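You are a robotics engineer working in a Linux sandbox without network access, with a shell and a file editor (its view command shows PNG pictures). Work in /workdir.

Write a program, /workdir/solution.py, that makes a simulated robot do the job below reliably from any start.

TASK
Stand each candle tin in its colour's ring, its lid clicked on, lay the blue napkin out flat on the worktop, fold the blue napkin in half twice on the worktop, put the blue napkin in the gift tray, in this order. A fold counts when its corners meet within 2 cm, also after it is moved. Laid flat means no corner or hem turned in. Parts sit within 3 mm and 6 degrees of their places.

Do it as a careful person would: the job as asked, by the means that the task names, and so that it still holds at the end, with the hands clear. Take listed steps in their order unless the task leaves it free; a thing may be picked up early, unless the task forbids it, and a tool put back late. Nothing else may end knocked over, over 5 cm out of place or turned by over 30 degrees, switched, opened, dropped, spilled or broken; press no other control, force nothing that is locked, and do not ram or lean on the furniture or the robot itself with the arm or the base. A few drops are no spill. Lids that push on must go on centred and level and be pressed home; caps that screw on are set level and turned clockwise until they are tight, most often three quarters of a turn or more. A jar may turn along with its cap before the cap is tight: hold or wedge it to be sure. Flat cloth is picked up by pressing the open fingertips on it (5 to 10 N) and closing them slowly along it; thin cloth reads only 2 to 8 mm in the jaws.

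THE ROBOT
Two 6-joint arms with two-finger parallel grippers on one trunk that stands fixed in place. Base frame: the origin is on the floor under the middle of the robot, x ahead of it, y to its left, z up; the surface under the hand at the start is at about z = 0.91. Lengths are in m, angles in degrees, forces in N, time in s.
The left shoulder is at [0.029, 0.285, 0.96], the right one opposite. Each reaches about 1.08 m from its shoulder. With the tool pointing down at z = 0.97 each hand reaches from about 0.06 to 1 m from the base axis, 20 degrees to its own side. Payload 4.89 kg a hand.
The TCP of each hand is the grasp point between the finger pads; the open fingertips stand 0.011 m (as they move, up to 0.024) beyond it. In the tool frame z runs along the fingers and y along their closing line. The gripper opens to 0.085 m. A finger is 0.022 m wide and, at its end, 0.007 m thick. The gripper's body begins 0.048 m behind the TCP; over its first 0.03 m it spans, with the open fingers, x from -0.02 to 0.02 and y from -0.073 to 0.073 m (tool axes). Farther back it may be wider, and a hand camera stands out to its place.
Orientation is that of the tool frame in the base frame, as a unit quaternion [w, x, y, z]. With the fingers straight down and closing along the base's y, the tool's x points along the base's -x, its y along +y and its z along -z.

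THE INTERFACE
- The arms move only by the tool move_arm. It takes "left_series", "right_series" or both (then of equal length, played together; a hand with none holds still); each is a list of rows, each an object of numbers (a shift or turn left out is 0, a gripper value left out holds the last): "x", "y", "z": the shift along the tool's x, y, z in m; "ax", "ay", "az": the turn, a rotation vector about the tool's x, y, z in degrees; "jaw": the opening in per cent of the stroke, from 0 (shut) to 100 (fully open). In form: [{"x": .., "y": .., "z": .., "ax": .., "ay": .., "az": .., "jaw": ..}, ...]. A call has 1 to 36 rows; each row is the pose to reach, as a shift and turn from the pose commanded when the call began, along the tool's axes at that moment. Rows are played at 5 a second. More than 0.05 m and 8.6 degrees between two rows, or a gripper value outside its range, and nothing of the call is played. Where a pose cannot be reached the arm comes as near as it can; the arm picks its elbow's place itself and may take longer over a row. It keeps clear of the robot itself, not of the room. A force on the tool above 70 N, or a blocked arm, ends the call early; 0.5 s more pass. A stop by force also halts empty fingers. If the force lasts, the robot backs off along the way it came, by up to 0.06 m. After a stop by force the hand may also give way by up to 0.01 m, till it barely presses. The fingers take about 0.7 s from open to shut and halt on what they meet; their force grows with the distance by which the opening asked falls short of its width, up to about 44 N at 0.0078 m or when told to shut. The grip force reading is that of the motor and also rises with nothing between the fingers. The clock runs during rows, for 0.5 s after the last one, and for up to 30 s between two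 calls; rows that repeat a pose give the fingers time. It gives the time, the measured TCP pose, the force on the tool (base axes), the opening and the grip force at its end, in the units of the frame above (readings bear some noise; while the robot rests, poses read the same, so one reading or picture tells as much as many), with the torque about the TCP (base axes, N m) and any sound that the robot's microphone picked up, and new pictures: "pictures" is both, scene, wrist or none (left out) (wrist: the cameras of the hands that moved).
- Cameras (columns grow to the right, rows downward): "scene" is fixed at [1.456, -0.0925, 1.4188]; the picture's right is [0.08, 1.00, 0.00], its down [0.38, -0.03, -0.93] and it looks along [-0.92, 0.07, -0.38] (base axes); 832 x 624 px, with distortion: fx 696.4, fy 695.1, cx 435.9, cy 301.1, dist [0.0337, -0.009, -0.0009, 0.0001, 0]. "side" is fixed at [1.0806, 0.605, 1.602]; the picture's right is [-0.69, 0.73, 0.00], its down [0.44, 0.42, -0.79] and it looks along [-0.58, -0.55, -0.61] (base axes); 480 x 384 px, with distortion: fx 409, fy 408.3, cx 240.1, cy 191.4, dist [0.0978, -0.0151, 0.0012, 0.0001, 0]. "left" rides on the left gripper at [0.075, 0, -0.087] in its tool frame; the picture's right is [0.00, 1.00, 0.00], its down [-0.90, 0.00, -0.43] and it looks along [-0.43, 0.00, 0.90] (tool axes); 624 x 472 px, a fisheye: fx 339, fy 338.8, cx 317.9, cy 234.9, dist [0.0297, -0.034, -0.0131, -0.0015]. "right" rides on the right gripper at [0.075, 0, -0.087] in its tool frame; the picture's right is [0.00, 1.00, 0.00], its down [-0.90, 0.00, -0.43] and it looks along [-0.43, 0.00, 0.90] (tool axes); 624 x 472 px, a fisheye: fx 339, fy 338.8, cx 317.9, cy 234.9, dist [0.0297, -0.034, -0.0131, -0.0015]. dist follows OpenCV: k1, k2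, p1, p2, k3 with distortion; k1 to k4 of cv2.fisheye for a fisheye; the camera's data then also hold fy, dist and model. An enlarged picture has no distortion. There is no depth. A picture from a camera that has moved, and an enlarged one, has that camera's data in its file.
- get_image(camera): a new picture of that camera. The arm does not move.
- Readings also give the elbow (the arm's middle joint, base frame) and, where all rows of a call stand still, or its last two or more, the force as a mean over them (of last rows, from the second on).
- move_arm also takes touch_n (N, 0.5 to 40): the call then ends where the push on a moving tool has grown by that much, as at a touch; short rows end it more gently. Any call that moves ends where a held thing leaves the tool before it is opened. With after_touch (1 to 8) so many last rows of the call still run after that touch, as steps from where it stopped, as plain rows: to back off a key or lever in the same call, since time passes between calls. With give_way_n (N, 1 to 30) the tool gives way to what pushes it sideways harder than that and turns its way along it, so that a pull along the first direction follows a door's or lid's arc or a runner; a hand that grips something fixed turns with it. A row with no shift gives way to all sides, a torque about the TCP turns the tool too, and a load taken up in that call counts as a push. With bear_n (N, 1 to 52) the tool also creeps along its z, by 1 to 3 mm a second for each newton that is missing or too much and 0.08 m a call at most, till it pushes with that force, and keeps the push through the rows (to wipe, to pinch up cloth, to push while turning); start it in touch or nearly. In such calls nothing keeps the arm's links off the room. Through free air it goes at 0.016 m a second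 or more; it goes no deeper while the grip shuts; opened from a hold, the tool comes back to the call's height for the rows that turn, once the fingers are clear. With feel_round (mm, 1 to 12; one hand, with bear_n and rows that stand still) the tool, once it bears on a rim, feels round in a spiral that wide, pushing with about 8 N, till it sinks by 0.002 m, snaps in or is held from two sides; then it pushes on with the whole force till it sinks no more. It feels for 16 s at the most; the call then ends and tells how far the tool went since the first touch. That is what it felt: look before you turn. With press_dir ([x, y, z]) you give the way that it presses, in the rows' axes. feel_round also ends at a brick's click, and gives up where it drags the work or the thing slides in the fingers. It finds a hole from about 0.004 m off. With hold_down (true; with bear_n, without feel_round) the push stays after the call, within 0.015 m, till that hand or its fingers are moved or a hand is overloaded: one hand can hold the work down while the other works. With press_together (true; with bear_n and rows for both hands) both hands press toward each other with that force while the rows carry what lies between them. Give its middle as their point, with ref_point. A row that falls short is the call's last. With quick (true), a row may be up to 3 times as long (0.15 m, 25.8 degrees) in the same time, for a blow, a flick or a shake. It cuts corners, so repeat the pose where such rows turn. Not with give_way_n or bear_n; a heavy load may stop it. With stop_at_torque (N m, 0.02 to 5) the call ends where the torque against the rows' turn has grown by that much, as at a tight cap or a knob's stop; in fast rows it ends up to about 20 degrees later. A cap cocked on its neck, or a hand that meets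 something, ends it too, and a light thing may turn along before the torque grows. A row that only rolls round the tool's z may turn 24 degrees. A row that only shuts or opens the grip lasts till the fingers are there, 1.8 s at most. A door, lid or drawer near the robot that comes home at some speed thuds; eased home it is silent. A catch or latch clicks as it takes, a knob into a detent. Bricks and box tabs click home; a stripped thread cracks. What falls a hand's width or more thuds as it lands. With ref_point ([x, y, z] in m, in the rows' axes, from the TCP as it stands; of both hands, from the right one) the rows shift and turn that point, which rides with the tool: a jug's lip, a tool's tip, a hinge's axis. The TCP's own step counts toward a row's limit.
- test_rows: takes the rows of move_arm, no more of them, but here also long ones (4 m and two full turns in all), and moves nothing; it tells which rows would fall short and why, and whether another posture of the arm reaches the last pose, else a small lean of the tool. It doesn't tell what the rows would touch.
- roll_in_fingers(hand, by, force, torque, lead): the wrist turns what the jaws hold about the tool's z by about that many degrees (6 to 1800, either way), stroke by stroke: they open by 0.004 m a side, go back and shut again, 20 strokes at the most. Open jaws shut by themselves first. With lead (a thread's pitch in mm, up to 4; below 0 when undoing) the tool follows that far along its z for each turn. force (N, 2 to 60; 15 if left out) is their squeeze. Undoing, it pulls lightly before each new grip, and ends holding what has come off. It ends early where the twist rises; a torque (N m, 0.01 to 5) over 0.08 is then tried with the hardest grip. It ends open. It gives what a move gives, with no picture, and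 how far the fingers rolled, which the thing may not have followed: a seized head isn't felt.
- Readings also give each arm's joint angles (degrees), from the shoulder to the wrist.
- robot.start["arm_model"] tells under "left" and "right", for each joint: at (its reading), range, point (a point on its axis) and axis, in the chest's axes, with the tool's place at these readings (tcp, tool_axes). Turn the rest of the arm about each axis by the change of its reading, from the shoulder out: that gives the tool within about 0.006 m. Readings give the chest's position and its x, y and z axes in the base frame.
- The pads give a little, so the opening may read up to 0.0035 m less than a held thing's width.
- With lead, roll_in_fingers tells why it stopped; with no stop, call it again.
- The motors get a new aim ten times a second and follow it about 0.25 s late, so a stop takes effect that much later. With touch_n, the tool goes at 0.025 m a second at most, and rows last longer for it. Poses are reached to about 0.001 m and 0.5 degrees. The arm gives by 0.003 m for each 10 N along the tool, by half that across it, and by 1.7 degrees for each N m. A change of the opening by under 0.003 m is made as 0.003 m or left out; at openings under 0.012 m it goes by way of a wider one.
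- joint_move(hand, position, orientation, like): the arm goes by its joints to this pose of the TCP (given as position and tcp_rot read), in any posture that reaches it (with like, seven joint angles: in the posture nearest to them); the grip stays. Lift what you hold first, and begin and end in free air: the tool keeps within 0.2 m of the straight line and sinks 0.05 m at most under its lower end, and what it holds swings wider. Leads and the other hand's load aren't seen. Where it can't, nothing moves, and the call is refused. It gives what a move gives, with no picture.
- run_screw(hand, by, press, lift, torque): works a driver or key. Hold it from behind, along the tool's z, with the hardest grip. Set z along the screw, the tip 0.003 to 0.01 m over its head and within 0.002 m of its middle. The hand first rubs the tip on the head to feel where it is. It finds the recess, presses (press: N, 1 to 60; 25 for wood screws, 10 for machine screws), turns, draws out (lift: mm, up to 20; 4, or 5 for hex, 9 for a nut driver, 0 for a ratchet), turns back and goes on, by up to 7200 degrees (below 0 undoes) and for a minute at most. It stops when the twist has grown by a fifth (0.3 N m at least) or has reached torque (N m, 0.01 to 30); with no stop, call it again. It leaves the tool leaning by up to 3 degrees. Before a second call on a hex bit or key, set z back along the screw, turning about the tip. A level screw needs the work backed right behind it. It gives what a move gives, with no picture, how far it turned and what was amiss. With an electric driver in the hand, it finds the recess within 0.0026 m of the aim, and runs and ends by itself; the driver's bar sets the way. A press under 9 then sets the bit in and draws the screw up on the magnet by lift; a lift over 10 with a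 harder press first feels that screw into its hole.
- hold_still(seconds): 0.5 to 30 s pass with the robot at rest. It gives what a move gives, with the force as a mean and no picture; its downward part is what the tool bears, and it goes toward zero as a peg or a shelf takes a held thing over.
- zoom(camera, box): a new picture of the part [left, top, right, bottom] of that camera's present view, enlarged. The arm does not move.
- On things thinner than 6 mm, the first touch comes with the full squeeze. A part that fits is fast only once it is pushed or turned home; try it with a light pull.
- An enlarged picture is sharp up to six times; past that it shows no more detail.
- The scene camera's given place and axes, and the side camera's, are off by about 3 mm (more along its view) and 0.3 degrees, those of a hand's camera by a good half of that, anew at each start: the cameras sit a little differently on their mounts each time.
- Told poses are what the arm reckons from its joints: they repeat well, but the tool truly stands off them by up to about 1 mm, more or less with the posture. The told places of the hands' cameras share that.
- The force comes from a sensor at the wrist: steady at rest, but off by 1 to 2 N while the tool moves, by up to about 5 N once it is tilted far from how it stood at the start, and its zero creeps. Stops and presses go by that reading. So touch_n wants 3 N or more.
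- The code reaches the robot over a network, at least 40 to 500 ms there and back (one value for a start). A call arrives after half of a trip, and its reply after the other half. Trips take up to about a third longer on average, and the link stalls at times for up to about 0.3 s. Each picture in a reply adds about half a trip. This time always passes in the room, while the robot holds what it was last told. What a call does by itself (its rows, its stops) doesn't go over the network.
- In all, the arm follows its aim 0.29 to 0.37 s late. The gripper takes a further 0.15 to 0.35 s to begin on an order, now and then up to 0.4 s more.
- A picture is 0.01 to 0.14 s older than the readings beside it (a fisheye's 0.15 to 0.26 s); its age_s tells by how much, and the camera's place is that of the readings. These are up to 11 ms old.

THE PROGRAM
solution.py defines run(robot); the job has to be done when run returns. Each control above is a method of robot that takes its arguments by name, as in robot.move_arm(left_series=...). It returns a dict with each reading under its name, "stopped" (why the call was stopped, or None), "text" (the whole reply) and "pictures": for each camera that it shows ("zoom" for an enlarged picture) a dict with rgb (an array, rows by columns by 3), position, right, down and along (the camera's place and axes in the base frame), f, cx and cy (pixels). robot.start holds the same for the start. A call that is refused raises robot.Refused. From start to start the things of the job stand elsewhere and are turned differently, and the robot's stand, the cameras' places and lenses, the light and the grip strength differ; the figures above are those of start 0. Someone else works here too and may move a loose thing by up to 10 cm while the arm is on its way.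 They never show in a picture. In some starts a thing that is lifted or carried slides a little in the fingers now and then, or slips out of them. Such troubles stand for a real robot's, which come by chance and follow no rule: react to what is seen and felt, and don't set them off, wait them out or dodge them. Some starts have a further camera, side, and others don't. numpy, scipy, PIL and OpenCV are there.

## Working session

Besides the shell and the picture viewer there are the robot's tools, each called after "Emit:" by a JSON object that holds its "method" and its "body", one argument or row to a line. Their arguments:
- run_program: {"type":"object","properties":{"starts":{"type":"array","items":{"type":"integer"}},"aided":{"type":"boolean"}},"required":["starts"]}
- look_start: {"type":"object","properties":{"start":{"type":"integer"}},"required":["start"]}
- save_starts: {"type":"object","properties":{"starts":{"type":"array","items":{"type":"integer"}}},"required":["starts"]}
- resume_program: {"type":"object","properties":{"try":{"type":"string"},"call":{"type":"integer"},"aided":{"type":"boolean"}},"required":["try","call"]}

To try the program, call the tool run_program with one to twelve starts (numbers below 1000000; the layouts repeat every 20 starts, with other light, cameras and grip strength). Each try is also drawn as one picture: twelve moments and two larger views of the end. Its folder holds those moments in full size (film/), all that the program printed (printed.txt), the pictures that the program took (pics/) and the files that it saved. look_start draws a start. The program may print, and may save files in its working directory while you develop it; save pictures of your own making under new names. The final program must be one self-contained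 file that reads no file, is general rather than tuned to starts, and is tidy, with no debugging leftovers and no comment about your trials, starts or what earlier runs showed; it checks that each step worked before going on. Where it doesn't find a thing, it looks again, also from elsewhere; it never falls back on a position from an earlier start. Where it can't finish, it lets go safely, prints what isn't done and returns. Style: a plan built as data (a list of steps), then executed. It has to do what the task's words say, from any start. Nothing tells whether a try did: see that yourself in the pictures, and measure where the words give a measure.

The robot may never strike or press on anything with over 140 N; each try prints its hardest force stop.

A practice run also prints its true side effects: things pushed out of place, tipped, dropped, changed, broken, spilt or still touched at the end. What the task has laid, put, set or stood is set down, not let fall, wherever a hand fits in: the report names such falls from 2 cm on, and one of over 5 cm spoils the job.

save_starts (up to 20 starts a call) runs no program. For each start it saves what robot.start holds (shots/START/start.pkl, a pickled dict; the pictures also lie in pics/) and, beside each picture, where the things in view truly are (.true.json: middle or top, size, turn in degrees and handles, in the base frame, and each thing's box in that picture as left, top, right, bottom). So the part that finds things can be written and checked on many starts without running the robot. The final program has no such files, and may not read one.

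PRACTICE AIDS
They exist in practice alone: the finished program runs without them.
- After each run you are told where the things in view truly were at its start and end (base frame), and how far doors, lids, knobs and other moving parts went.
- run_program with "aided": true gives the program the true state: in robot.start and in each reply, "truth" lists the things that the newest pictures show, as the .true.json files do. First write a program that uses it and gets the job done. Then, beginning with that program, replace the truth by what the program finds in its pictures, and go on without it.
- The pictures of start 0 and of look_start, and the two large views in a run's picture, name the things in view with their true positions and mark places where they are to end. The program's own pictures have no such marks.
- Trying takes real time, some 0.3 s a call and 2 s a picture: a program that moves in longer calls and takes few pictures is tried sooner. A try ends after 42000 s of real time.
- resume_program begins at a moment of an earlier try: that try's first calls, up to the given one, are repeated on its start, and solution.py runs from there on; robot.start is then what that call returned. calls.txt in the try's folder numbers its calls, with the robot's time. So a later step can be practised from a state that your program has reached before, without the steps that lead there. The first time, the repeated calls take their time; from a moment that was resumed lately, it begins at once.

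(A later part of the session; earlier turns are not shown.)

Emit:
{"method": "run_program", "body": {
  "starts": [427,447,467,487,431,451,438,425,420,423,428,429],
  "aided": true
}}

```text
start 427: the program ran to its end; ended at 262 s after 112 calls; force stops 0; side effects: none; picture: runs/040_start427/film.png
truly, at the start (base frame, m): candle tin middle [0.502, -0.166, 0.927], turned 44.0 degrees; candle tin middle [0.541, -0.283, 0.927], turned 179.0 degrees; candle tin middle [0.683, -0.152, 0.927], turned -151.0 degrees; candle tin middle [0.665, -0.25, 0.927], turned -171.0 degrees; tin lid middle [0.535, -0.359, 0.916], turned -86.0 degrees; tin lid middle [0.51, -0.497, 0.916], turned -85.0 degrees; tin lid middle [0.681, -0.368, 0.916], turned -55.0 degrees; tin lid middle [0.588, -0.487, 0.916], turned -79.0 degrees; blue napkin middle [0.624, 0.022, 0.924], its own corners [[0.65, 0.06, 0.911], [0.703, -0.018, 0.911], [0.595, -0.079, 0.911], [0.525, 0.096, 0.911]], 33% lying open; worktop top [0.85, 0.12, 0.91], turned -90.0 degrees; gift tray top [0.605, 0.364, 0.914], turned -90.0 degrees; gift tray middle [0.605, 0.44, 0.922], turned -90.0 degrees; whelk shell middle [0.76, 0.372, 0.923], turned 64.0 degrees; scallop shell middle [0.776, 0.316, 0.919], turned -134.0 degrees; cockle shell middle [0.76, 0.422, 0.921], turned -74.0 degrees; whelk shell middle [0.835, 0.325, 0.926], turned 69.0 degrees
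truly, at the end (base frame, m): candle tin middle [0.502, -0.166, 0.927], turned 44.0 degrees; candle tin middle [0.541, -0.283, 0.927], turned 179.0 degrees; candle tin middle [0.683, -0.152, 0.927], turned -151.0 degrees; candle tin middle [0.665, -0.25, 0.927], turned -171.0 degrees; tin lid middle [0.535, -0.359, 0.916], turned -86.0 degrees; tin lid middle [0.51, -0.497, 0.916], turned -85.0 degrees; tin lid middle [0.681, -0.368, 0.916], turned -55.0 degrees; tin lid middle [0.588, -0.487, 0.916], turned -79.0 degrees; blue napkin middle [0.602, 0.359, 0.918], its own corners [[0.529, 0.291, 0.916], [0.536, 0.286, 0.92], [0.533, 0.29, 0.919], [0.53, 0.293, 0.917]], 26% lying open; worktop top [0.85, 0.12, 0.91], turned -90.0 degrees; gift tray top [0.605, 0.364, 0.914], turned -90.0 degrees; gift tray middle [0.605, 0.44, 0.922], turned -90.0 degrees; whelk shell middle [0.76, 0.372, 0.923], turned 64.0 degrees; cockle shell middle [0.76, 0.422, 0.921], turned -74.0 degrees; scallop shell middle [0.776, 0.316, 0.919], turned -134.0 degrees; scallop shell middle [0.768, 0.488, 0.92], turned -86.0 degrees
truly, parts that move: kitchen scale tare button slides from 0 (shut) to 2 (open) mm: -0 at the start, -0 to -0 on the way, -0 at the end; top linen drawer unit drawer slides from 0 (shut) to 475 (open) mm: -0 at the start, -0 to -0 on the way, -0 at the end

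start 447: the program ran to its end; ended at 325 s after 127 calls; force stops 0; side effects: none; picture: runs/040_start447/film.png
truly, at the start (base frame, m): candle tin middle [0.502, -0.166, 0.927], turned 44.0 degrees; candle tin middle [0.541, -0.283, 0.927], turned 179.0 degrees; candle tin middle [0.683, -0.152, 0.927], turned -151.0 degrees; candle tin middle [0.665, -0.25, 0.927], turned -171.0 degrees; tin lid middle [0.535, -0.359, 0.916], turned -86.0 degrees; tin lid middle [0.51, -0.497, 0.916], turned -85.0 degrees; tin lid middle [0.681, -0.368, 0.916], turned -55.0 degrees; tin lid middle [0.588, -0.487, 0.916], turned -79.0 degrees; blue napkin middle [0.624, 0.022, 0.924], its own corners [[0.65, 0.06, 0.911], [0.703, -0.018, 0.911], [0.595, -0.079, 0.911], [0.525, 0.096, 0.911]], 33% lying open; worktop top [0.85, 0.12, 0.91], turned -90.0 degrees; gift tray top [0.605, 0.364, 0.914], turned -90.0 degrees; gift tray middle [0.605, 0.44, 0.922], turned -90.0 degrees; scallop shell middle [0.776, 0.316, 0.919], turned -134.0 degrees; whelk shell middle [0.76, 0.372, 0.923], turned 64.0 degrees; cockle shell middle [0.76, 0.422, 0.921], turned -74.0 degrees; whelk shell middle [0.835, 0.325, 0.926], turned 69.0 degrees
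truly, at the end (base frame, m): candle tin middle [0.502, -0.166, 0.927], turned 44.0 degrees; candle tin middle [0.541, -0.283, 0.927], turned 179.0 degrees; candle tin middle [0.683, -0.152, 0.927], turned -151.0 degrees; candle tin middle [0.665, -0.25, 0.927], turned -171.0 degrees; tin lid middle [0.535, -0.359, 0.916], turned -86.0 degrees; tin lid middle [0.51, -0.497, 0.916], turned -85.0 degrees; tin lid middle [0.681, -0.368, 0.916], turned -55.0 degrees; tin lid middle [0.588, -0.487, 0.916], turned -79.0 degrees; blue napkin middle [0.598, 0.363, 0.918], its own corners [[0.524, 0.295, 0.916], [0.532, 0.292, 0.923], [0.53, 0.295, 0.922], [0.529, 0.298, 0.917]], 26% lying open; worktop top [0.85, 0.12, 0.91], turned -90.0 degrees; gift tray top [0.605, 0.364, 0.914], turned -90.0 degrees; gift tray middle [0.605, 0.44, 0.922], turned -90.0 degrees; whelk shell middle [0.76, 0.372, 0.923], turned 64.0 degrees; cockle shell middle [0.76, 0.422, 0.921], turned -74.0 degrees; scallop shell middle [0.776, 0.316, 0.919], turned -134.0 degrees; scallop shell middle [0.768, 0.488, 0.92], turned -86.0 degrees
truly, parts that move: kitchen scale tare button slides from 0 (shut) to 2 (open) mm: -0 at the start, -0 to -0 on the way, -0 at the end; top linen drawer unit drawer slides from 0 (shut) to 475 (open) mm: -0 at the start, -0 to -0 on the way, -0 at the end
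123 trouble with "the napkin laid out flat": it does not lie flat yet

start 467: the program ran to its end; ended at 292 s after 128 calls; force stops 0; side effects: none; picture: runs/040_start467/film.png
truly, at the start (base frame, m): candle tin middle [0.502, -0.166, 0.927], turned 44.0 degrees; candle tin middle [0.541, -0.283, 0.927], turned 179.0 degrees; candle tin middle [0.683, -0.152, 0.927], turned -151.0 degrees; candle tin middle [0.665, -0.25, 0.927], turned -171.0 degrees; tin lid middle [0.535, -0.359, 0.916], turned -86.0 degrees; tin lid middle [0.51, -0.497, 0.916], turned -85.0 degrees; tin lid middle [0.681, -0.368, 0.916], turned -55.0 degrees; tin lid middle [0.588, -0.487, 0.916], turned -79.0 degrees; blue napkin middle [0.624, 0.022, 0.924], its own corners [[0.65, 0.06, 0.911], [0.703, -0.018, 0.911], [0.595, -0.079, 0.911], [0.525, 0.096, 0.911]], 33% lying open; worktop top [0.85, 0.12, 0.91], turned -90.0 degrees; gift tray top [0.605, 0.364, 0.914], turned -90.0 degrees; gift tray middle [0.605, 0.44, 0.922], turned -90.0 degrees; scallop shell middle [0.776, 0.316, 0.919], turned -134.0 degrees; whelk shell middle [0.76, 0.372, 0.923], turned 64.0 degrees; cockle shell middle [0.76, 0.422, 0.921], turned -74.0 degrees; whelk shell middle [0.835, 0.325, 0.926], turned 69.0 degrees
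truly, at the end (base frame, m): candle tin middle [0.502, -0.166, 0.927], turned 44.0 degrees; candle tin middle [0.541, -0.283, 0.927], turned 179.0 degrees; candle tin middle [0.683, -0.152, 0.927], turned -151.0 degrees; candle tin middle [0.665, -0.25, 0.927], turned -171.0 degrees; tin lid middle [0.535, -0.359, 0.916], turned -86.0 degrees; tin lid middle [0.51, -0.497, 0.916], turned -85.0 degrees; tin lid middle [0.681, -0.368, 0.916], turned -55.0 degrees; tin lid middle [0.588, -0.487, 0.916], turned -79.0 degrees; blue napkin middle [0.599, 0.359, 0.918], its own corners [[0.526, 0.291, 0.916], [0.531, 0.287, 0.922], [0.526, 0.291, 0.921], [0.528, 0.292, 0.917]], 25% lying open; worktop top [0.85, 0.12, 0.91], turned -90.0 degrees; gift tray top [0.605, 0.364, 0.914], turned -90.0 degrees; gift tray middle [0.605, 0.44, 0.922], turned -90.0 degrees; whelk shell middle [0.76, 0.372, 0.923], turned 64.0 degrees; cockle shell middle [0.76, 0.422, 0.921], turned -74.0 degrees; scallop shell middle [0.776, 0.316, 0.919], turned -134.0 degrees; scallop shell middle [0.768, 0.488, 0.92], turned -86.0 degrees
truly, parts that move: kitchen scale tare button slides from 0 (shut) to 2 (open) mm: -0 at the start, -0 to -0 on the way, -0 at the end; top linen drawer unit drawer slides from 0 (shut) to 475 (open) mm: -0 at the start, -0 to -0 on the way, -0 at the end
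238 trouble with "the napkin put in the tray": the fingers did not take its end cleanly

start 487: the program ran to its end; ended at 241 s after 112 calls; force stops 0; side effects: none; picture: runs/040_start487/film.png
truly, at the start (base frame, m): candle tin middle [0.502, -0.166, 0.927], turned 44.0 degrees; candle tin middle [0.541, -0.283, 0.927], turned 179.0 degrees; candle tin middle [0.683, -0.153, 0.927], turned -151.0 degrees; candle tin middle [0.665, -0.25, 0.927], turned -171.0 degrees; tin lid middle [0.535, -0.359, 0.916], turned -86.0 degrees; tin lid middle [0.51, -0.497, 0.916], turned -85.0 degrees; tin lid middle [0.68, -0.368, 0.916], turned -55.0 degrees; tin lid middle [0.588, -0.487, 0.916], turned -79.0 degrees; blue napkin middle [0.624, 0.022, 0.924], its own corners [[0.65, 0.06, 0.911], [0.703, -0.018, 0.911], [0.595, -0.08, 0.911], [0.525, 0.096, 0.911]], 33% lying open; worktop top [0.85, 0.12, 0.91], turned -90.0 degrees; gift tray top [0.605, 0.364, 0.914], turned -90.0 degrees; gift tray middle [0.605, 0.44, 0.922], turned -90.0 degrees; tea towel middle [0.84, -0.325, 0.913], its own corners [[0.726, -0.492, 0.911], [0.731, -0.49, 0.913], [0.73, -0.484, 0.914], [0.73, -0.479, 0.916]], 27% lying open
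truly, at the end (base frame, m): candle tin middle [0.502, -0.166, 0.927], turned 44.0 degrees; candle tin middle [0.541, -0.283, 0.927], turned 179.0 degrees; candle tin middle [0.683, -0.153, 0.927], turned -151.0 degrees; candle tin middle [0.665, -0.25, 0.927], turned -171.0 degrees; tin lid middle [0.535, -0.359, 0.916], turned -86.0 degrees; tin lid middle [0.51, -0.497, 0.916], turned -85.0 degrees; tin lid middle [0.68, -0.368, 0.916], turned -55.0 degrees; tin lid middle [0.588, -0.487, 0.916], turned -79.0 degrees; blue napkin middle [0.603, 0.363, 0.918], its own corners [[0.532, 0.295, 0.916], [0.54, 0.288, 0.924], [0.533, 0.292, 0.921], [0.54, 0.295, 0.917]], 27% lying open; worktop top [0.85, 0.12, 0.91], turned -90.0 degrees; gift tray top [0.605, 0.364, 0.914], turned -90.0 degrees; gift tray middle [0.605, 0.44, 0.922], turned -90.0 degrees; whelk shell middle [0.761, 0.372, 0.923], turned 64.0 degrees; cockle shell middle [0.76, 0.422, 0.921], turned -74.0 degrees; scallop shell middle [0.776, 0.316, 0.919], turned -134.0 degrees; scallop shell middle [0.768, 0.488, 0.92], turned -86.0 degrees
truly, parts that move: kitchen scale tare button slides from 0 (shut) to 2 (open) mm: -0 at the start, -0 to -0 on the way, -0 at the end; top linen drawer unit drawer slides from 0 (shut) to 475 (open) mm: -0 at the start, -0 to -0 on the way, -0 at the end

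start 431: the program ran to its end; ended at 310 s after 134 calls; force stops 0; side effects: none; picture: runs/040_start431/film.png
truly, at the start (base frame, m): candle tin middle [0.468, -0.319, 0.927], turned 105.0 degrees; candle tin middle [0.428, -0.458, 0.927], turned 81.0 degrees; candle tin middle [0.65, -0.268, 0.927], turned -97.0 degrees; candle tin middle [0.585, -0.436, 0.927], turned 41.0 degrees; tin lid middle [0.422, -0.549, 0.916], turned -92.0 degrees; tin lid middle [0.459, -0.627, 0.916], turned -83.0 degrees; tin lid middle [0.575, -0.546, 0.916], turned -88.0 degrees; tin lid middle [0.578, -0.624, 0.916], turned 165.0 degrees; blue napkin middle [0.518, -0.104, 0.927], its own corners [[0.544, -0.044, 0.911], [0.589, -0.129, 0.911], [0.486, -0.196, 0.911], [0.417, 0.0, 0.911]], 35% lying open; worktop top [0.75, -0.03, 0.91], turned -90.0 degrees; gift tray top [0.505, 0.214, 0.914], turned -90.0 degrees; tea towel middle [0.74, -0.475, 0.913], its own corners [[0.626, -0.642, 0.911], [0.631, -0.64, 0.913], [0.63, -0.633, 0.914], [0.63, -0.629, 0.916]], 27% lying open; gift tray middle [0.505, 0.29, 0.922], turned -90.0 degrees; top linen drawer unit drawer middle [0.592, -0.405, 0.776], slid to -0.0 (shut 0.0, open 0.475); kitchen roll middle [0.945, -0.5, 1.025], turned -90.0 degrees; price sticker middle [0.927, -0.418, 0.962], turned -22.0 degrees
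truly, at the end (base frame, m): candle tin middle [0.468, -0.319, 0.927], turned 105.0 degrees; candle tin middle [0.428, -0.458, 0.927], turned 81.0 degrees; candle tin middle [0.65, -0.268, 0.927], turned -97.0 degrees; candle tin middle [0.585, -0.436, 0.927], turned 41.0 degrees; tin lid middle [0.422, -0.549, 0.916], turned -92.0 degrees; tin lid middle [0.459, -0.627, 0.916], turned -83.0 degrees; tin lid middle [0.575, -0.546, 0.916], turned -88.0 degrees; tin lid middle [0.578, -0.624, 0.916], turned 165.0 degrees; blue napkin middle [0.501, 0.217, 0.918], its own corners [[0.428, 0.148, 0.916], [0.439, 0.141, 0.923], [0.433, 0.146, 0.922], [0.433, 0.147, 0.916]], 27% lying open; worktop top [0.75, -0.03, 0.91], turned -90.0 degrees; gift tray top [0.505, 0.214, 0.914], turned -90.0 degrees; gift tray middle [0.505, 0.29, 0.922], turned -90.0 degrees; whelk shell middle [0.66, 0.222, 0.923], turned 64.0 degrees; cockle shell middle [0.66, 0.272, 0.921], turned -74.0 degrees; scallop shell middle [0.676, 0.166, 0.919], turned -134.0 degrees; scallop shell middle [0.668, 0.338, 0.92], turned -86.0 degrees
truly, parts that move: top linen drawer unit drawer slides from 0 (shut) to 475 (open) mm: -0 at the start, -0 to -0 on the way, -0 at the end; kitchen scale tare button slides from 0 (shut) to 2 (open) mm: -0 at the start, -0 to -0 on the way, -0 at the end
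54 trouble with "the napkin laid out flat": the fingers did not take the cloth
79 trouble with "the napkin laid out flat": the fingers did not take the cloth

start 451: the program ran to its end; ended at 280 s after 102 calls; force stops 0; side effects: none; picture: runs/040_start451/film.png
truly, at the start (base frame, m): candle tin middle [0.468, -0.319, 0.927], turned 105.0 degrees; candle tin middle [0.428, -0.458, 0.927], turned 81.0 degrees; candle tin middle [0.65, -0.268, 0.927], turned -97.0 degrees; candle tin middle [0.585, -0.436, 0.927], turned 41.0 degrees; tin lid middle [0.422, -0.549, 0.916], turned -92.0 degrees; tin lid middle [0.459, -0.627, 0.916], turned -83.0 degrees; tin lid middle [0.575, -0.546, 0.916], turned -88.0 degrees; tin lid middle [0.578, -0.624, 0.916], turned 165.0 degrees; blue napkin middle [0.518, -0.104, 0.927], its own corners [[0.544, -0.044, 0.911], [0.589, -0.129, 0.911], [0.486, -0.196, 0.911], [0.417, 0.0, 0.911]], 35% lying open; worktop top [0.75, -0.03, 0.91], turned -90.0 degrees; gift tray top [0.505, 0.214, 0.914], turned -90.0 degrees; scallop shell middle [0.676, 0.166, 0.919], turned -134.0 degrees; gift tray middle [0.505, 0.29, 0.922], turned -90.0 degrees; tea towel middle [0.74, -0.475, 0.913], its own corners [[0.626, -0.642, 0.911], [0.631, -0.64, 0.913], [0.63, -0.634, 0.914], [0.63, -0.629, 0.916]], 27% lying open; whelk shell middle [0.66, 0.222, 0.923], turned 64.0 degrees; whelk shell middle [0.735, 0.175, 0.926], turned 69.0 degrees
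truly, at the end (base frame, m): candle tin middle [0.468, -0.319, 0.927], turned 105.0 degrees; candle tin middle [0.428, -0.458, 0.927], turned 81.0 degrees; candle tin middle [0.65, -0.268, 0.927], turned -97.0 degrees; candle tin middle [0.585, -0.436, 0.927], turned 41.0 degrees; tin lid middle [0.422, -0.549, 0.916], turned -92.0 degrees; tin lid middle [0.459, -0.627, 0.916], turned -83.0 degrees; tin lid middle [0.575, -0.546, 0.916], turned -88.0 degrees; tin lid middle [0.578, -0.624, 0.916], turned 165.0 degrees; blue napkin middle [0.497, 0.213, 0.918], its own corners [[0.426, 0.139, 0.916], [0.437, 0.139, 0.92], [0.428, 0.145, 0.921], [0.429, 0.139, 0.917]], 27% lying open; worktop top [0.75, -0.03, 0.91], turned -90.0 degrees; gift tray top [0.505, 0.214, 0.914], turned -90.0 degrees; gift tray middle [0.505, 0.29, 0.922], turned -90.0 degrees; whelk shell middle [0.66, 0.222, 0.923], turned 64.0 degrees; cockle shell middle [0.66, 0.272, 0.921], turned -74.0 degrees; scallop shell middle [0.676, 0.166, 0.919], turned -134.0 degrees; scallop shell middle [0.668, 0.338, 0.92], turned -86.0 degrees
truly, parts that move: kitchen scale tare button slides from 0 (shut) to 2 (open) mm: -0 at the start, -0 to -0 on the way, -0 at the end; top linen drawer unit drawer slides from 0 (shut) to 475 (open) mm: -0 at the start, -0 to -0 on the way, -0 at the end
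59 trouble with "the napkin laid out flat": the fingers did not take the cloth

start 438: the program ran to its end; ended at 213 s after 91 calls; force stops 0; side effects: none; picture: runs/040_start438/film.png
truly, at the start (base frame, m): candle tin middle [0.478, -0.135, 0.927], turned 152.0 degrees; candle tin middle [0.493, -0.224, 0.927], turned -65.0 degrees; candle tin middle [0.59, -0.089, 0.927], turned 176.0 degrees; candle tin middle [0.637, -0.246, 0.927], turned -158.0 degrees; tin lid middle [0.475, -0.359, 0.916], turned 3.0 degrees; tin lid middle [0.497, -0.45, 0.916], turned -20.0 degrees; tin lid middle [0.579, -0.353, 0.916], turned -89.0 degrees; tin lid middle [0.618, -0.438, 0.916], turned 161.0 degrees; blue napkin middle [0.61, 0.111, 0.928], its own corners [[0.612, 0.161, 0.92], [0.683, 0.104, 0.911], [0.598, -0.003, 0.911], [0.475, 0.168, 0.911]], 32% lying open; worktop top [0.8, 0.17, 0.91], turned -90.0 degrees; gift tray top [0.555, 0.414, 0.914], turned -90.0 degrees; gift tray middle [0.555, 0.49, 0.922], turned -90.0 degrees; scallop shell middle [0.726, 0.366, 0.919], turned -134.0 degrees; whelk shell middle [0.71, 0.422, 0.923], turned 64.0 degrees; cockle shell middle [0.71, 0.472, 0.921], turned -74.0 degrees; whelk shell middle [0.785, 0.375, 0.926], turned 69.0 degrees
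truly, at the end (base frame, m): candle tin middle [0.478, -0.135, 0.927], turned 152.0 degrees; candle tin middle [0.493, -0.224, 0.927], turned -65.0 degrees; candle tin middle [0.59, -0.089, 0.927], turned 176.0 degrees; candle tin middle [0.637, -0.246, 0.927], turned -158.0 degrees; tin lid middle [0.475, -0.359, 0.916], turned 3.0 degrees; tin lid middle [0.497, -0.45, 0.916], turned -20.0 degrees; tin lid middle [0.579, -0.353, 0.916], turned -89.0 degrees; tin lid middle [0.618, -0.438, 0.916], turned 161.0 degrees; blue napkin middle [0.55, 0.411, 0.918], its own corners [[0.475, 0.346, 0.916], [0.483, 0.339, 0.921], [0.475, 0.343, 0.921], [0.479, 0.345, 0.916]], 26% lying open; worktop top [0.8, 0.17, 0.91], turned -90.0 degrees; gift tray top [0.555, 0.414, 0.914], turned -90.0 degrees; gift tray middle [0.555, 0.49, 0.922], turned -90.0 degrees; whelk shell middle [0.71, 0.422, 0.923], turned 64.0 degrees; cockle shell middle [0.71, 0.472, 0.921], turned -74.0 degrees; scallop shell middle [0.726, 0.366, 0.919], turned -134.0 degrees; scallop shell middle [0.718, 0.538, 0.92], turned -86.0 degrees
truly, parts that move: kitchen scale tare button slides from 0 (shut) to 2 (open) mm: -0 at the start, -0 to -0 on the way, -0 at the end; top linen drawer unit drawer slides from 0 (shut) to 475 (open) mm: -0 at the start, -0 to -0 on the way, -0 at the end; second linen drawer unit drawer slides from 0 (shut) to 475 (open) mm: 0 at the start, 0 to 0 on the way, 0 at the end

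start 425: the program ran to its end; ended at 246 s after 91 calls; force stops 0; side effects: none; picture: runs/040_start425/film.png
truly, at the start (base frame, m): candle tin middle [0.603, -0.361, 0.927], turned 167.0 degrees; candle tin middle [0.597, -0.454, 0.927], turned 135.0 degrees; candle tin middle [0.757, -0.227, 0.927], turned -35.0 degrees; candle tin middle [0.709, -0.372, 0.927], turned 35.0 degrees; tin lid middle [0.682, -0.494, 0.916], turned 12.0 degrees; tin lid middle [0.631, -0.594, 0.916], turned 29.0 degrees; tin lid middle [0.765, -0.456, 0.916], turned -172.0 degrees; tin lid middle [0.764, -0.583, 0.916], turned -133.0 degrees; blue napkin middle [0.721, -0.024, 0.924], its own corners [[0.763, 0.006, 0.911], [0.794, -0.084, 0.911], [0.615, -0.101, 0.911], [0.669, 0.106, 0.911]], 33% lying open; worktop top [0.95, 0.02, 0.91], turned -90.0 degrees; gift tray top [0.705, 0.264, 0.914], turned -90.0 degrees; gift tray middle [0.705, 0.34, 0.922], turned -90.0 degrees
truly, at the end (base frame, m): candle tin middle [0.603, -0.361, 0.927], turned 167.0 degrees; candle tin middle [0.597, -0.454, 0.927], turned 135.0 degrees; candle tin middle [0.757, -0.227, 0.927], turned -35.0 degrees; candle tin middle [0.709, -0.372, 0.927], turned 35.0 degrees; tin lid middle [0.682, -0.494, 0.916], turned 12.0 degrees; tin lid middle [0.631, -0.594, 0.916], turned 29.0 degrees; tin lid middle [0.765, -0.456, 0.916], turned -172.0 degrees; tin lid middle [0.764, -0.583, 0.916], turned -133.0 degrees; blue napkin middle [0.702, 0.26, 0.918], its own corners [[0.634, 0.192, 0.917], [0.632, 0.189, 0.919], [0.626, 0.191, 0.919], [0.637, 0.19, 0.917]], 25% lying open; worktop top [0.95, 0.02, 0.91], turned -90.0 degrees; gift tray top [0.705, 0.264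, 0.914], turned -90.0 degrees; gift tray middle [0.705, 0.34, 0.922], turned -90.0 degrees; whelk shell middle [0.86, 0.272, 0.923], turned 64.0 degrees; cockle shell middle [0.86, 0.322, 0.921], turned -74.0 degrees; scallop shell middle [0.876, 0.216, 0.919], turned -134.0 degrees; scallop shell middle [0.868, 0.388, 0.92], turned -86.0 degrees
truly, parts that move: kitchen scale tare button slides from 0 (shut) to 2 (open) mm: -0 at the start, -0 to -0 on the way, -0 at the end; top linen drawer unit drawer slides from 0 (shut) to 475 (open) mm: -0 at the start, -0 to -0 on the way, -0 at the end; right glassware cupboard door turns from 0 (shut) to 94 (open) degrees: 0 at the start, 0 to 0 on the way, 0 at the end

start 420: the program ran to its end; ended at 261 s after 144 calls; force stops 0; side effects: gf napkin on the floor; picture: runs/040_start420/film.png
truly, at the start (base frame, m): candle tin middle [0.529, -0.453, 0.927], turned -87.0 degrees; candle tin middle [0.504, -0.334, 0.927], turned 94.0 degrees; candle tin middle [0.674, -0.12, 0.927], turned -10.0 degrees; candle tin middle [0.695, -0.254, 0.927], turned 95.0 degrees; tin lid middle [0.529, -0.182, 0.916], turned -97.0 degrees; tin lid middle [0.582, -0.378, 0.916], turned -171.0 degrees; tin lid middle [0.614, -0.256, 0.916], turned -177.0 degrees; tin lid middle [0.674, -0.405, 0.916], turned 171.0 degrees; blue napkin middle [0.613, 0.075, 0.928], its own corners [[0.638, 0.116, 0.911], [0.683, 0.031, 0.911], [0.551, -0.025, 0.911], [0.522, 0.183, 0.911]], 30% lying open; worktop top [0.85, 0.12, 0.91], turned -90.0 degrees; gift tray top [0.605, 0.364, 0.914], turned -90.0 degrees; gift tray middle [0.605, 0.44, 0.922], turned -90.0 degrees; scallop shell middle [0.776, 0.316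, 0.919], turned -134.0 degrees; whelk shell middle [0.761, 0.372, 0.923], turned 64.0 degrees; cockle shell middle [0.76, 0.422, 0.921], turned -74.0 degrees; whelk shell middle [0.835, 0.325, 0.926], turned 69.0 degrees
truly, at the end (base frame, m): candle tin middle [0.529, -0.453, 0.927], turned -87.0 degrees; candle tin middle [0.504, -0.334, 0.927], turned 94.0 degrees; candle tin middle [0.674, -0.12, 0.927], turned -10.0 degrees; candle tin middle [0.695, -0.254, 0.927], turned 95.0 degrees; tin lid middle [0.529, -0.182, 0.916], turned -97.0 degrees; tin lid middle [0.582, -0.378, 0.916], turned -171.0 degrees; tin lid middle [0.614, -0.256, 0.916], turned -177.0 degrees; tin lid middle [0.674, -0.405, 0.916], turned 171.0 degrees; blue napkin middle [0.463, 0.034, 0.012], its own corners [[0.501, 0.097, 0.001], [0.368, 0.167, 0.001], [0.515, -0.01, 0.031], [0.454, -0.106, 0.001]], 29% lying open; worktop top [0.85, 0.12, 0.91], turned -90.0 degrees; gift tray top [0.605, 0.364, 0.914], turned -90.0 degrees; scallop shell middle [0.776, 0.316, 0.919], turned -134.0 degrees; tea towel middle [0.84, -0.325, 0.913], its own corners [[0.726, -0.492, 0.911], [0.731, -0.49, 0.913], [0.73, -0.484, 0.914], [0.73, -0.479, 0.916]], 27% lying open; whelk shell middle [0.835, 0.325, 0.926], turned 69.0 degrees; cockle shell middle [0.889, 0.309, 0.921], turned -98.0 degrees; top linen drawer unit drawer middle [0.692, -0.255, 0.776], slid to -0.0 (shut 0.0, open 0.475)
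truly, parts that move: kitchen scale tare button slides from 0 (shut) to 2 (open) mm: -0 at the start, -0 to -0 on the way, -0 at the end; top linen drawer unit drawer slides from 0 (shut) to 475 (open) mm: -0 at the start, -0 to -0 on the way, -0 at the end
119 trouble with "the napkin folded once": forced
212 trouble with "the napkin laid out flat": the napkin is not to be seen
223 trouble with "the napkin laid out flat": the napkin is not to be seen
234 trouble with "the napkin laid out flat": the napkin is not to be seen
246 trouble with "the napkin laid out flat": the napkin is not to be seen
258 trouble with "the napkin laid out flat": the napkin is not to be seen
261 NOT DONE: the napkin laid out flat
261 NOT DONE: the napkin folded once
261 NOT DONE: the napkin folded twice
261 NOT DONE: the napkin put in the tray

start 423: the program ran to its end; ended at 465 s after 177 calls; force stops 0; side effects: none; picture: runs/040_start423/film.png
truly, at the start (base frame, m): candle tin middle [0.619, -0.154, 0.927], turned -116.0 degrees; candle tin middle [0.581, -0.239, 0.927], turned 128.0 degrees; candle tin middle [0.707, -0.15, 0.927], turned 179.0 degrees; candle tin middle [0.711, -0.231, 0.927], turned 145.0 degrees; tin lid middle [0.567, -0.336, 0.916], turned -94.0 degrees; tin lid middle [0.599, -0.452, 0.916], turned 166.0 degrees; tin lid middle [0.72, -0.352, 0.916], turned -64.0 degrees; tin lid middle [0.725, -0.453, 0.916], turned 92.0 degrees; blue napkin middle [0.674, 0.08, 0.924], its own corners [[0.713, 0.113, 0.911], [0.737, 0.02, 0.911], [0.607, 0.001, 0.911], [0.626, 0.218, 0.911]], 31% lying open; worktop top [0.9, 0.17, 0.91], turned -90.0 degrees; gift tray top [0.655, 0.414, 0.914], turned -90.0 degrees; gift tray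 middle [0.655, 0.49, 0.922], turned -90.0 degrees; scallop shell middle [0.826, 0.366, 0.919], turned -134.0 degrees
truly, at the end (base frame, m): candle tin middle [0.619, -0.154, 0.927], turned -116.0 degrees; candle tin middle [0.581, -0.239, 0.927], turned 128.0 degrees; candle tin middle [0.707, -0.15, 0.927], turned 179.0 degrees; candle tin middle [0.711, -0.231, 0.927], turned 145.0 degrees; tin lid middle [0.567, -0.336, 0.916], turned -94.0 degrees; tin lid middle [0.599, -0.452, 0.916], turned 166.0 degrees; tin lid middle [0.72, -0.352, 0.916], turned -64.0 degrees; tin lid middle [0.725, -0.453, 0.916], turned 92.0 degrees; blue napkin middle [0.695, 0.118, 0.911], its own corners [[0.568, 0.28, 0.911], [0.533, -0.011, 0.917], [0.824, -0.04, 0.918], [0.794, 0.211, 0.911]], 97% lying open; worktop top [0.9, 0.17, 0.91], turned -90.0 degrees; gift tray top [0.655, 0.414, 0.914], turned -90.0 degrees; scallop shell middle [0.826, 0.366, 0.919], turned -134.0 degrees
truly, parts that move: kitchen scale tare button slides from 0 (shut) to 2 (open) mm: -0 at the start, -0 to -0 on the way, -0 at the end; top linen drawer unit drawer slides from 0 (shut) to 475 (open) mm: -0 at the start, -0 to -0 on the way, -0 at the end
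146 trouble with "the napkin folded once": forced
191 trouble with "the napkin laid out flat": the fingers did not take the cloth
229 trouble with "the napkin laid out flat": the fingers did not take the cloth
321 trouble with "the napkin laid out flat": it does not lie flat yet
391 trouble with "the napkin laid out flat": it does not lie flat yet
460 trouble with "the napkin laid out flat": it does not lie flat yet
465 NOT DONE: the napkin laid out flat
465 NOT DONE: the napkin folded once
465 NOT DONE: the napkin folded twice
465 NOT DONE: the napkin put in the tray

start 428: the program ran to its end; ended at 529 s after 226 calls; force stops 0; side effects: none; picture: runs/040_start428/film.png
truly, at the start (base frame, m): candle tin middle [0.753, -0.185, 0.927], turned -71.0 degrees; candle tin middle [0.662, -0.31, 0.927], turned -109.0 degrees; candle tin middle [0.726, -0.451, 0.927], turned 125.0 degrees; candle tin middle [0.758, -0.3, 0.927], turned 8.0 degrees; tin lid middle [0.628, -0.183, 0.916], turned -115.0 degrees; tin lid middle [0.602, -0.531, 0.916], turned -3.0 degrees; tin lid middle [0.629, -0.426, 0.916], turned 156.0 degrees; tin lid middle [0.716, -0.548, 0.916], turned 172.0 degrees; blue napkin middle [0.727, 0.007, 0.928], its own corners [[0.766, 0.037, 0.911], [0.792, -0.05, 0.911], [0.629, -0.049, 0.911], [0.708, 0.143, 0.911]], 31% lying open; worktop top [0.95, 0.07, 0.91], turned -90.0 degrees; gift tray top [0.705, 0.314, 0.914], turned -90.0 degrees
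truly, at the end (base frame, m): candle tin middle [0.753, -0.185, 0.927], turned -71.0 degrees; candle tin middle [0.662, -0.31, 0.927], turned -109.0 degrees; candle tin middle [0.726, -0.451, 0.927], turned 125.0 degrees; candle tin middle [0.758, -0.3, 0.927], turned 8.0 degrees; tin lid middle [0.628, -0.183, 0.916], turned -115.0 degrees; tin lid middle [0.602, -0.531, 0.916], turned -3.0 degrees; tin lid middle [0.629, -0.426, 0.916], turned 156.0 degrees; tin lid middle [0.716, -0.548, 0.916], turned 172.0 degrees; blue napkin middle [0.669, 0.011, 0.912], its own corners [[0.729, 0.161, 0.914], [0.732, -0.13, 0.913], [0.746, -0.135, 0.918], [0.744, 0.145, 0.911]], 52% lying open; worktop top [0.95, 0.07, 0.91], turned -90.0 degrees; gift tray top [0.705, 0.314, 0.914], turned -90.0 degrees
truly, parts that move: kitchen scale tare button slides from 0 (shut) to 2 (open) mm: -0 at the start, -0 to -0 on the way, -0 at the end; top linen drawer unit drawer slides from 0 (shut) to 475 (open) mm: -0 at the start, -0 to -0 on the way, -0 at the end; right glassware cupboard door turns from 0 (shut) to 94 (open) degrees: 0 at the start, 0 to 0 on the way, 0 at the end
139 trouble with "the napkin folded once": forced
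184 trouble with "the napkin laid out flat": the fingers did not take the cloth
364 trouble with "the napkin folded twice": it does not lie neatly folded at the edge
429 trouble with "the napkin laid out flat": it does not lie flat yet
470 trouble with "the napkin laid out flat": it does not lie flat yet
526 trouble with "the napkin laid out flat": it does not lie flat yet
529 NOT DONE: the napkin laid out flat
529 NOT DONE: the napkin folded once
529 NOT DONE: the napkin folded twice
529 NOT DONE: the napkin put in the tray

start 429: the program ran to its end; ended at 394 s after 183 calls; force stops 0; side effects: none; picture: runs/040_start429/film.png
truly, at the start (base frame, m): candle tin middle [0.682, -0.409, 0.927], turned 85.0 degrees; candle tin middle [0.539, -0.246, 0.927], turned 98.0 degrees; candle tin middle [0.638, -0.218, 0.927], turned -27.0 degrees; candle tin middle [0.647, -0.332, 0.927], turned 77.0 degrees; tin lid middle [0.511, -0.439, 0.916], turned -95.0 degrees; tin lid middle [0.531, -0.543, 0.916], turned -24.0 degrees; tin lid middle [0.522, -0.337, 0.916], turned 34.0 degrees; tin lid middle [0.67, -0.499, 0.916], turned -166.0 degrees; blue napkin middle [0.621, -0.003, 0.927], its own corners [[0.664, 0.033, 0.911], [0.684, -0.045, 0.911], [0.535, -0.08, 0.911], [0.592, 0.128, 0.911]], 32% lying open; worktop top [0.85, 0.07, 0.91], turned -90.0 degrees; gift tray top [0.605, 0.314, 0.914], turned -90.0 degrees; gift tray middle [0.605, 0.39, 0.922], turned -90.0 degrees; scallop shell middle [0.776, 0.266, 0.919], turned -134.0 degrees; whelk shell middle [0.76, 0.322, 0.923], turned 64.0 degrees; cockle shell middle [0.76, 0.372, 0.921], turned -74.0 degrees; whelk shell middle [0.835, 0.275, 0.926], turned 69.0 degrees
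truly, at the end (base frame, m): candle tin middle [0.682, -0.409, 0.927], turned 85.0 degrees; candle tin middle [0.539, -0.246, 0.927], turned 98.0 degrees; candle tin middle [0.638, -0.218, 0.927], turned -27.0 degrees; candle tin middle [0.647, -0.332, 0.927], turned 77.0 degrees; tin lid middle [0.511, -0.439, 0.916], turned -95.0 degrees; tin lid middle [0.531, -0.543, 0.916], turned -24.0 degrees; tin lid middle [0.522, -0.337, 0.916], turned 34.0 degrees; tin lid middle [0.67, -0.499, 0.916], turned -166.0 degrees; blue napkin middle [0.591, 0.308, 0.918], its own corners [[0.519, 0.242, 0.92], [0.517, 0.244, 0.919], [0.517, 0.243, 0.917], [0.522, 0.241, 0.923]], 26% lying open; worktop top [0.85, 0.07, 0.91], turned -90.0 degrees; gift tray top [0.605, 0.314, 0.914], turned -90.0 degrees; gift tray middle [0.605, 0.39, 0.922], turned -90.0 degrees; whelk shell middle [0.76, 0.322, 0.923], turned 64.0 degrees; cockle shell middle [0.76, 0.372, 0.921], turned -74.0 degrees; scallop shell middle [0.776, 0.266, 0.919], turned -134.0 degrees; scallop shell middle [0.768, 0.438, 0.92], turned -86.0 degrees
truly, parts that move: kitchen scale tare button slides from 0 (shut) to 2 (open) mm: -0 at the start, -0 to -0 on the way, -0 at the end; top linen drawer unit drawer slides from 0 (shut) to 475 (open) mm: -0 at the start, -0 to -0 on the way, -0 at the end
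121 trouble with "the napkin folded once": forced
206 trouble with "the napkin laid out flat": it does not lie flat yet
```

```bash
cd /workdir && wc -l src/*.py && cat mkfinal.sh mk.sh
```

```text
   62 src/a_head.py
  101 src/b_see.py
  251 src/c_find.py
  212 src/d_arms.py
  145 src/e_bench.py
  264 src/f_tins.py
  444 src/g_napkin.py
   54 src/z_run.py
 1533 total
cat src/[a-g]_*.py src/z_run.py | grep -v '^ *\(LOG\|TRUE\|LOGCLOTH\|FAIL\|SNAP\|WRIST\)(' > solution.py && python -c "import solution" && python -m pyflakes solution.py 2>/dev/null; wc -l solution.py
cat src/[a-g]_*.py src/z_run.py dev/hook.py $@ > solution.py && python -c "import solution"
```

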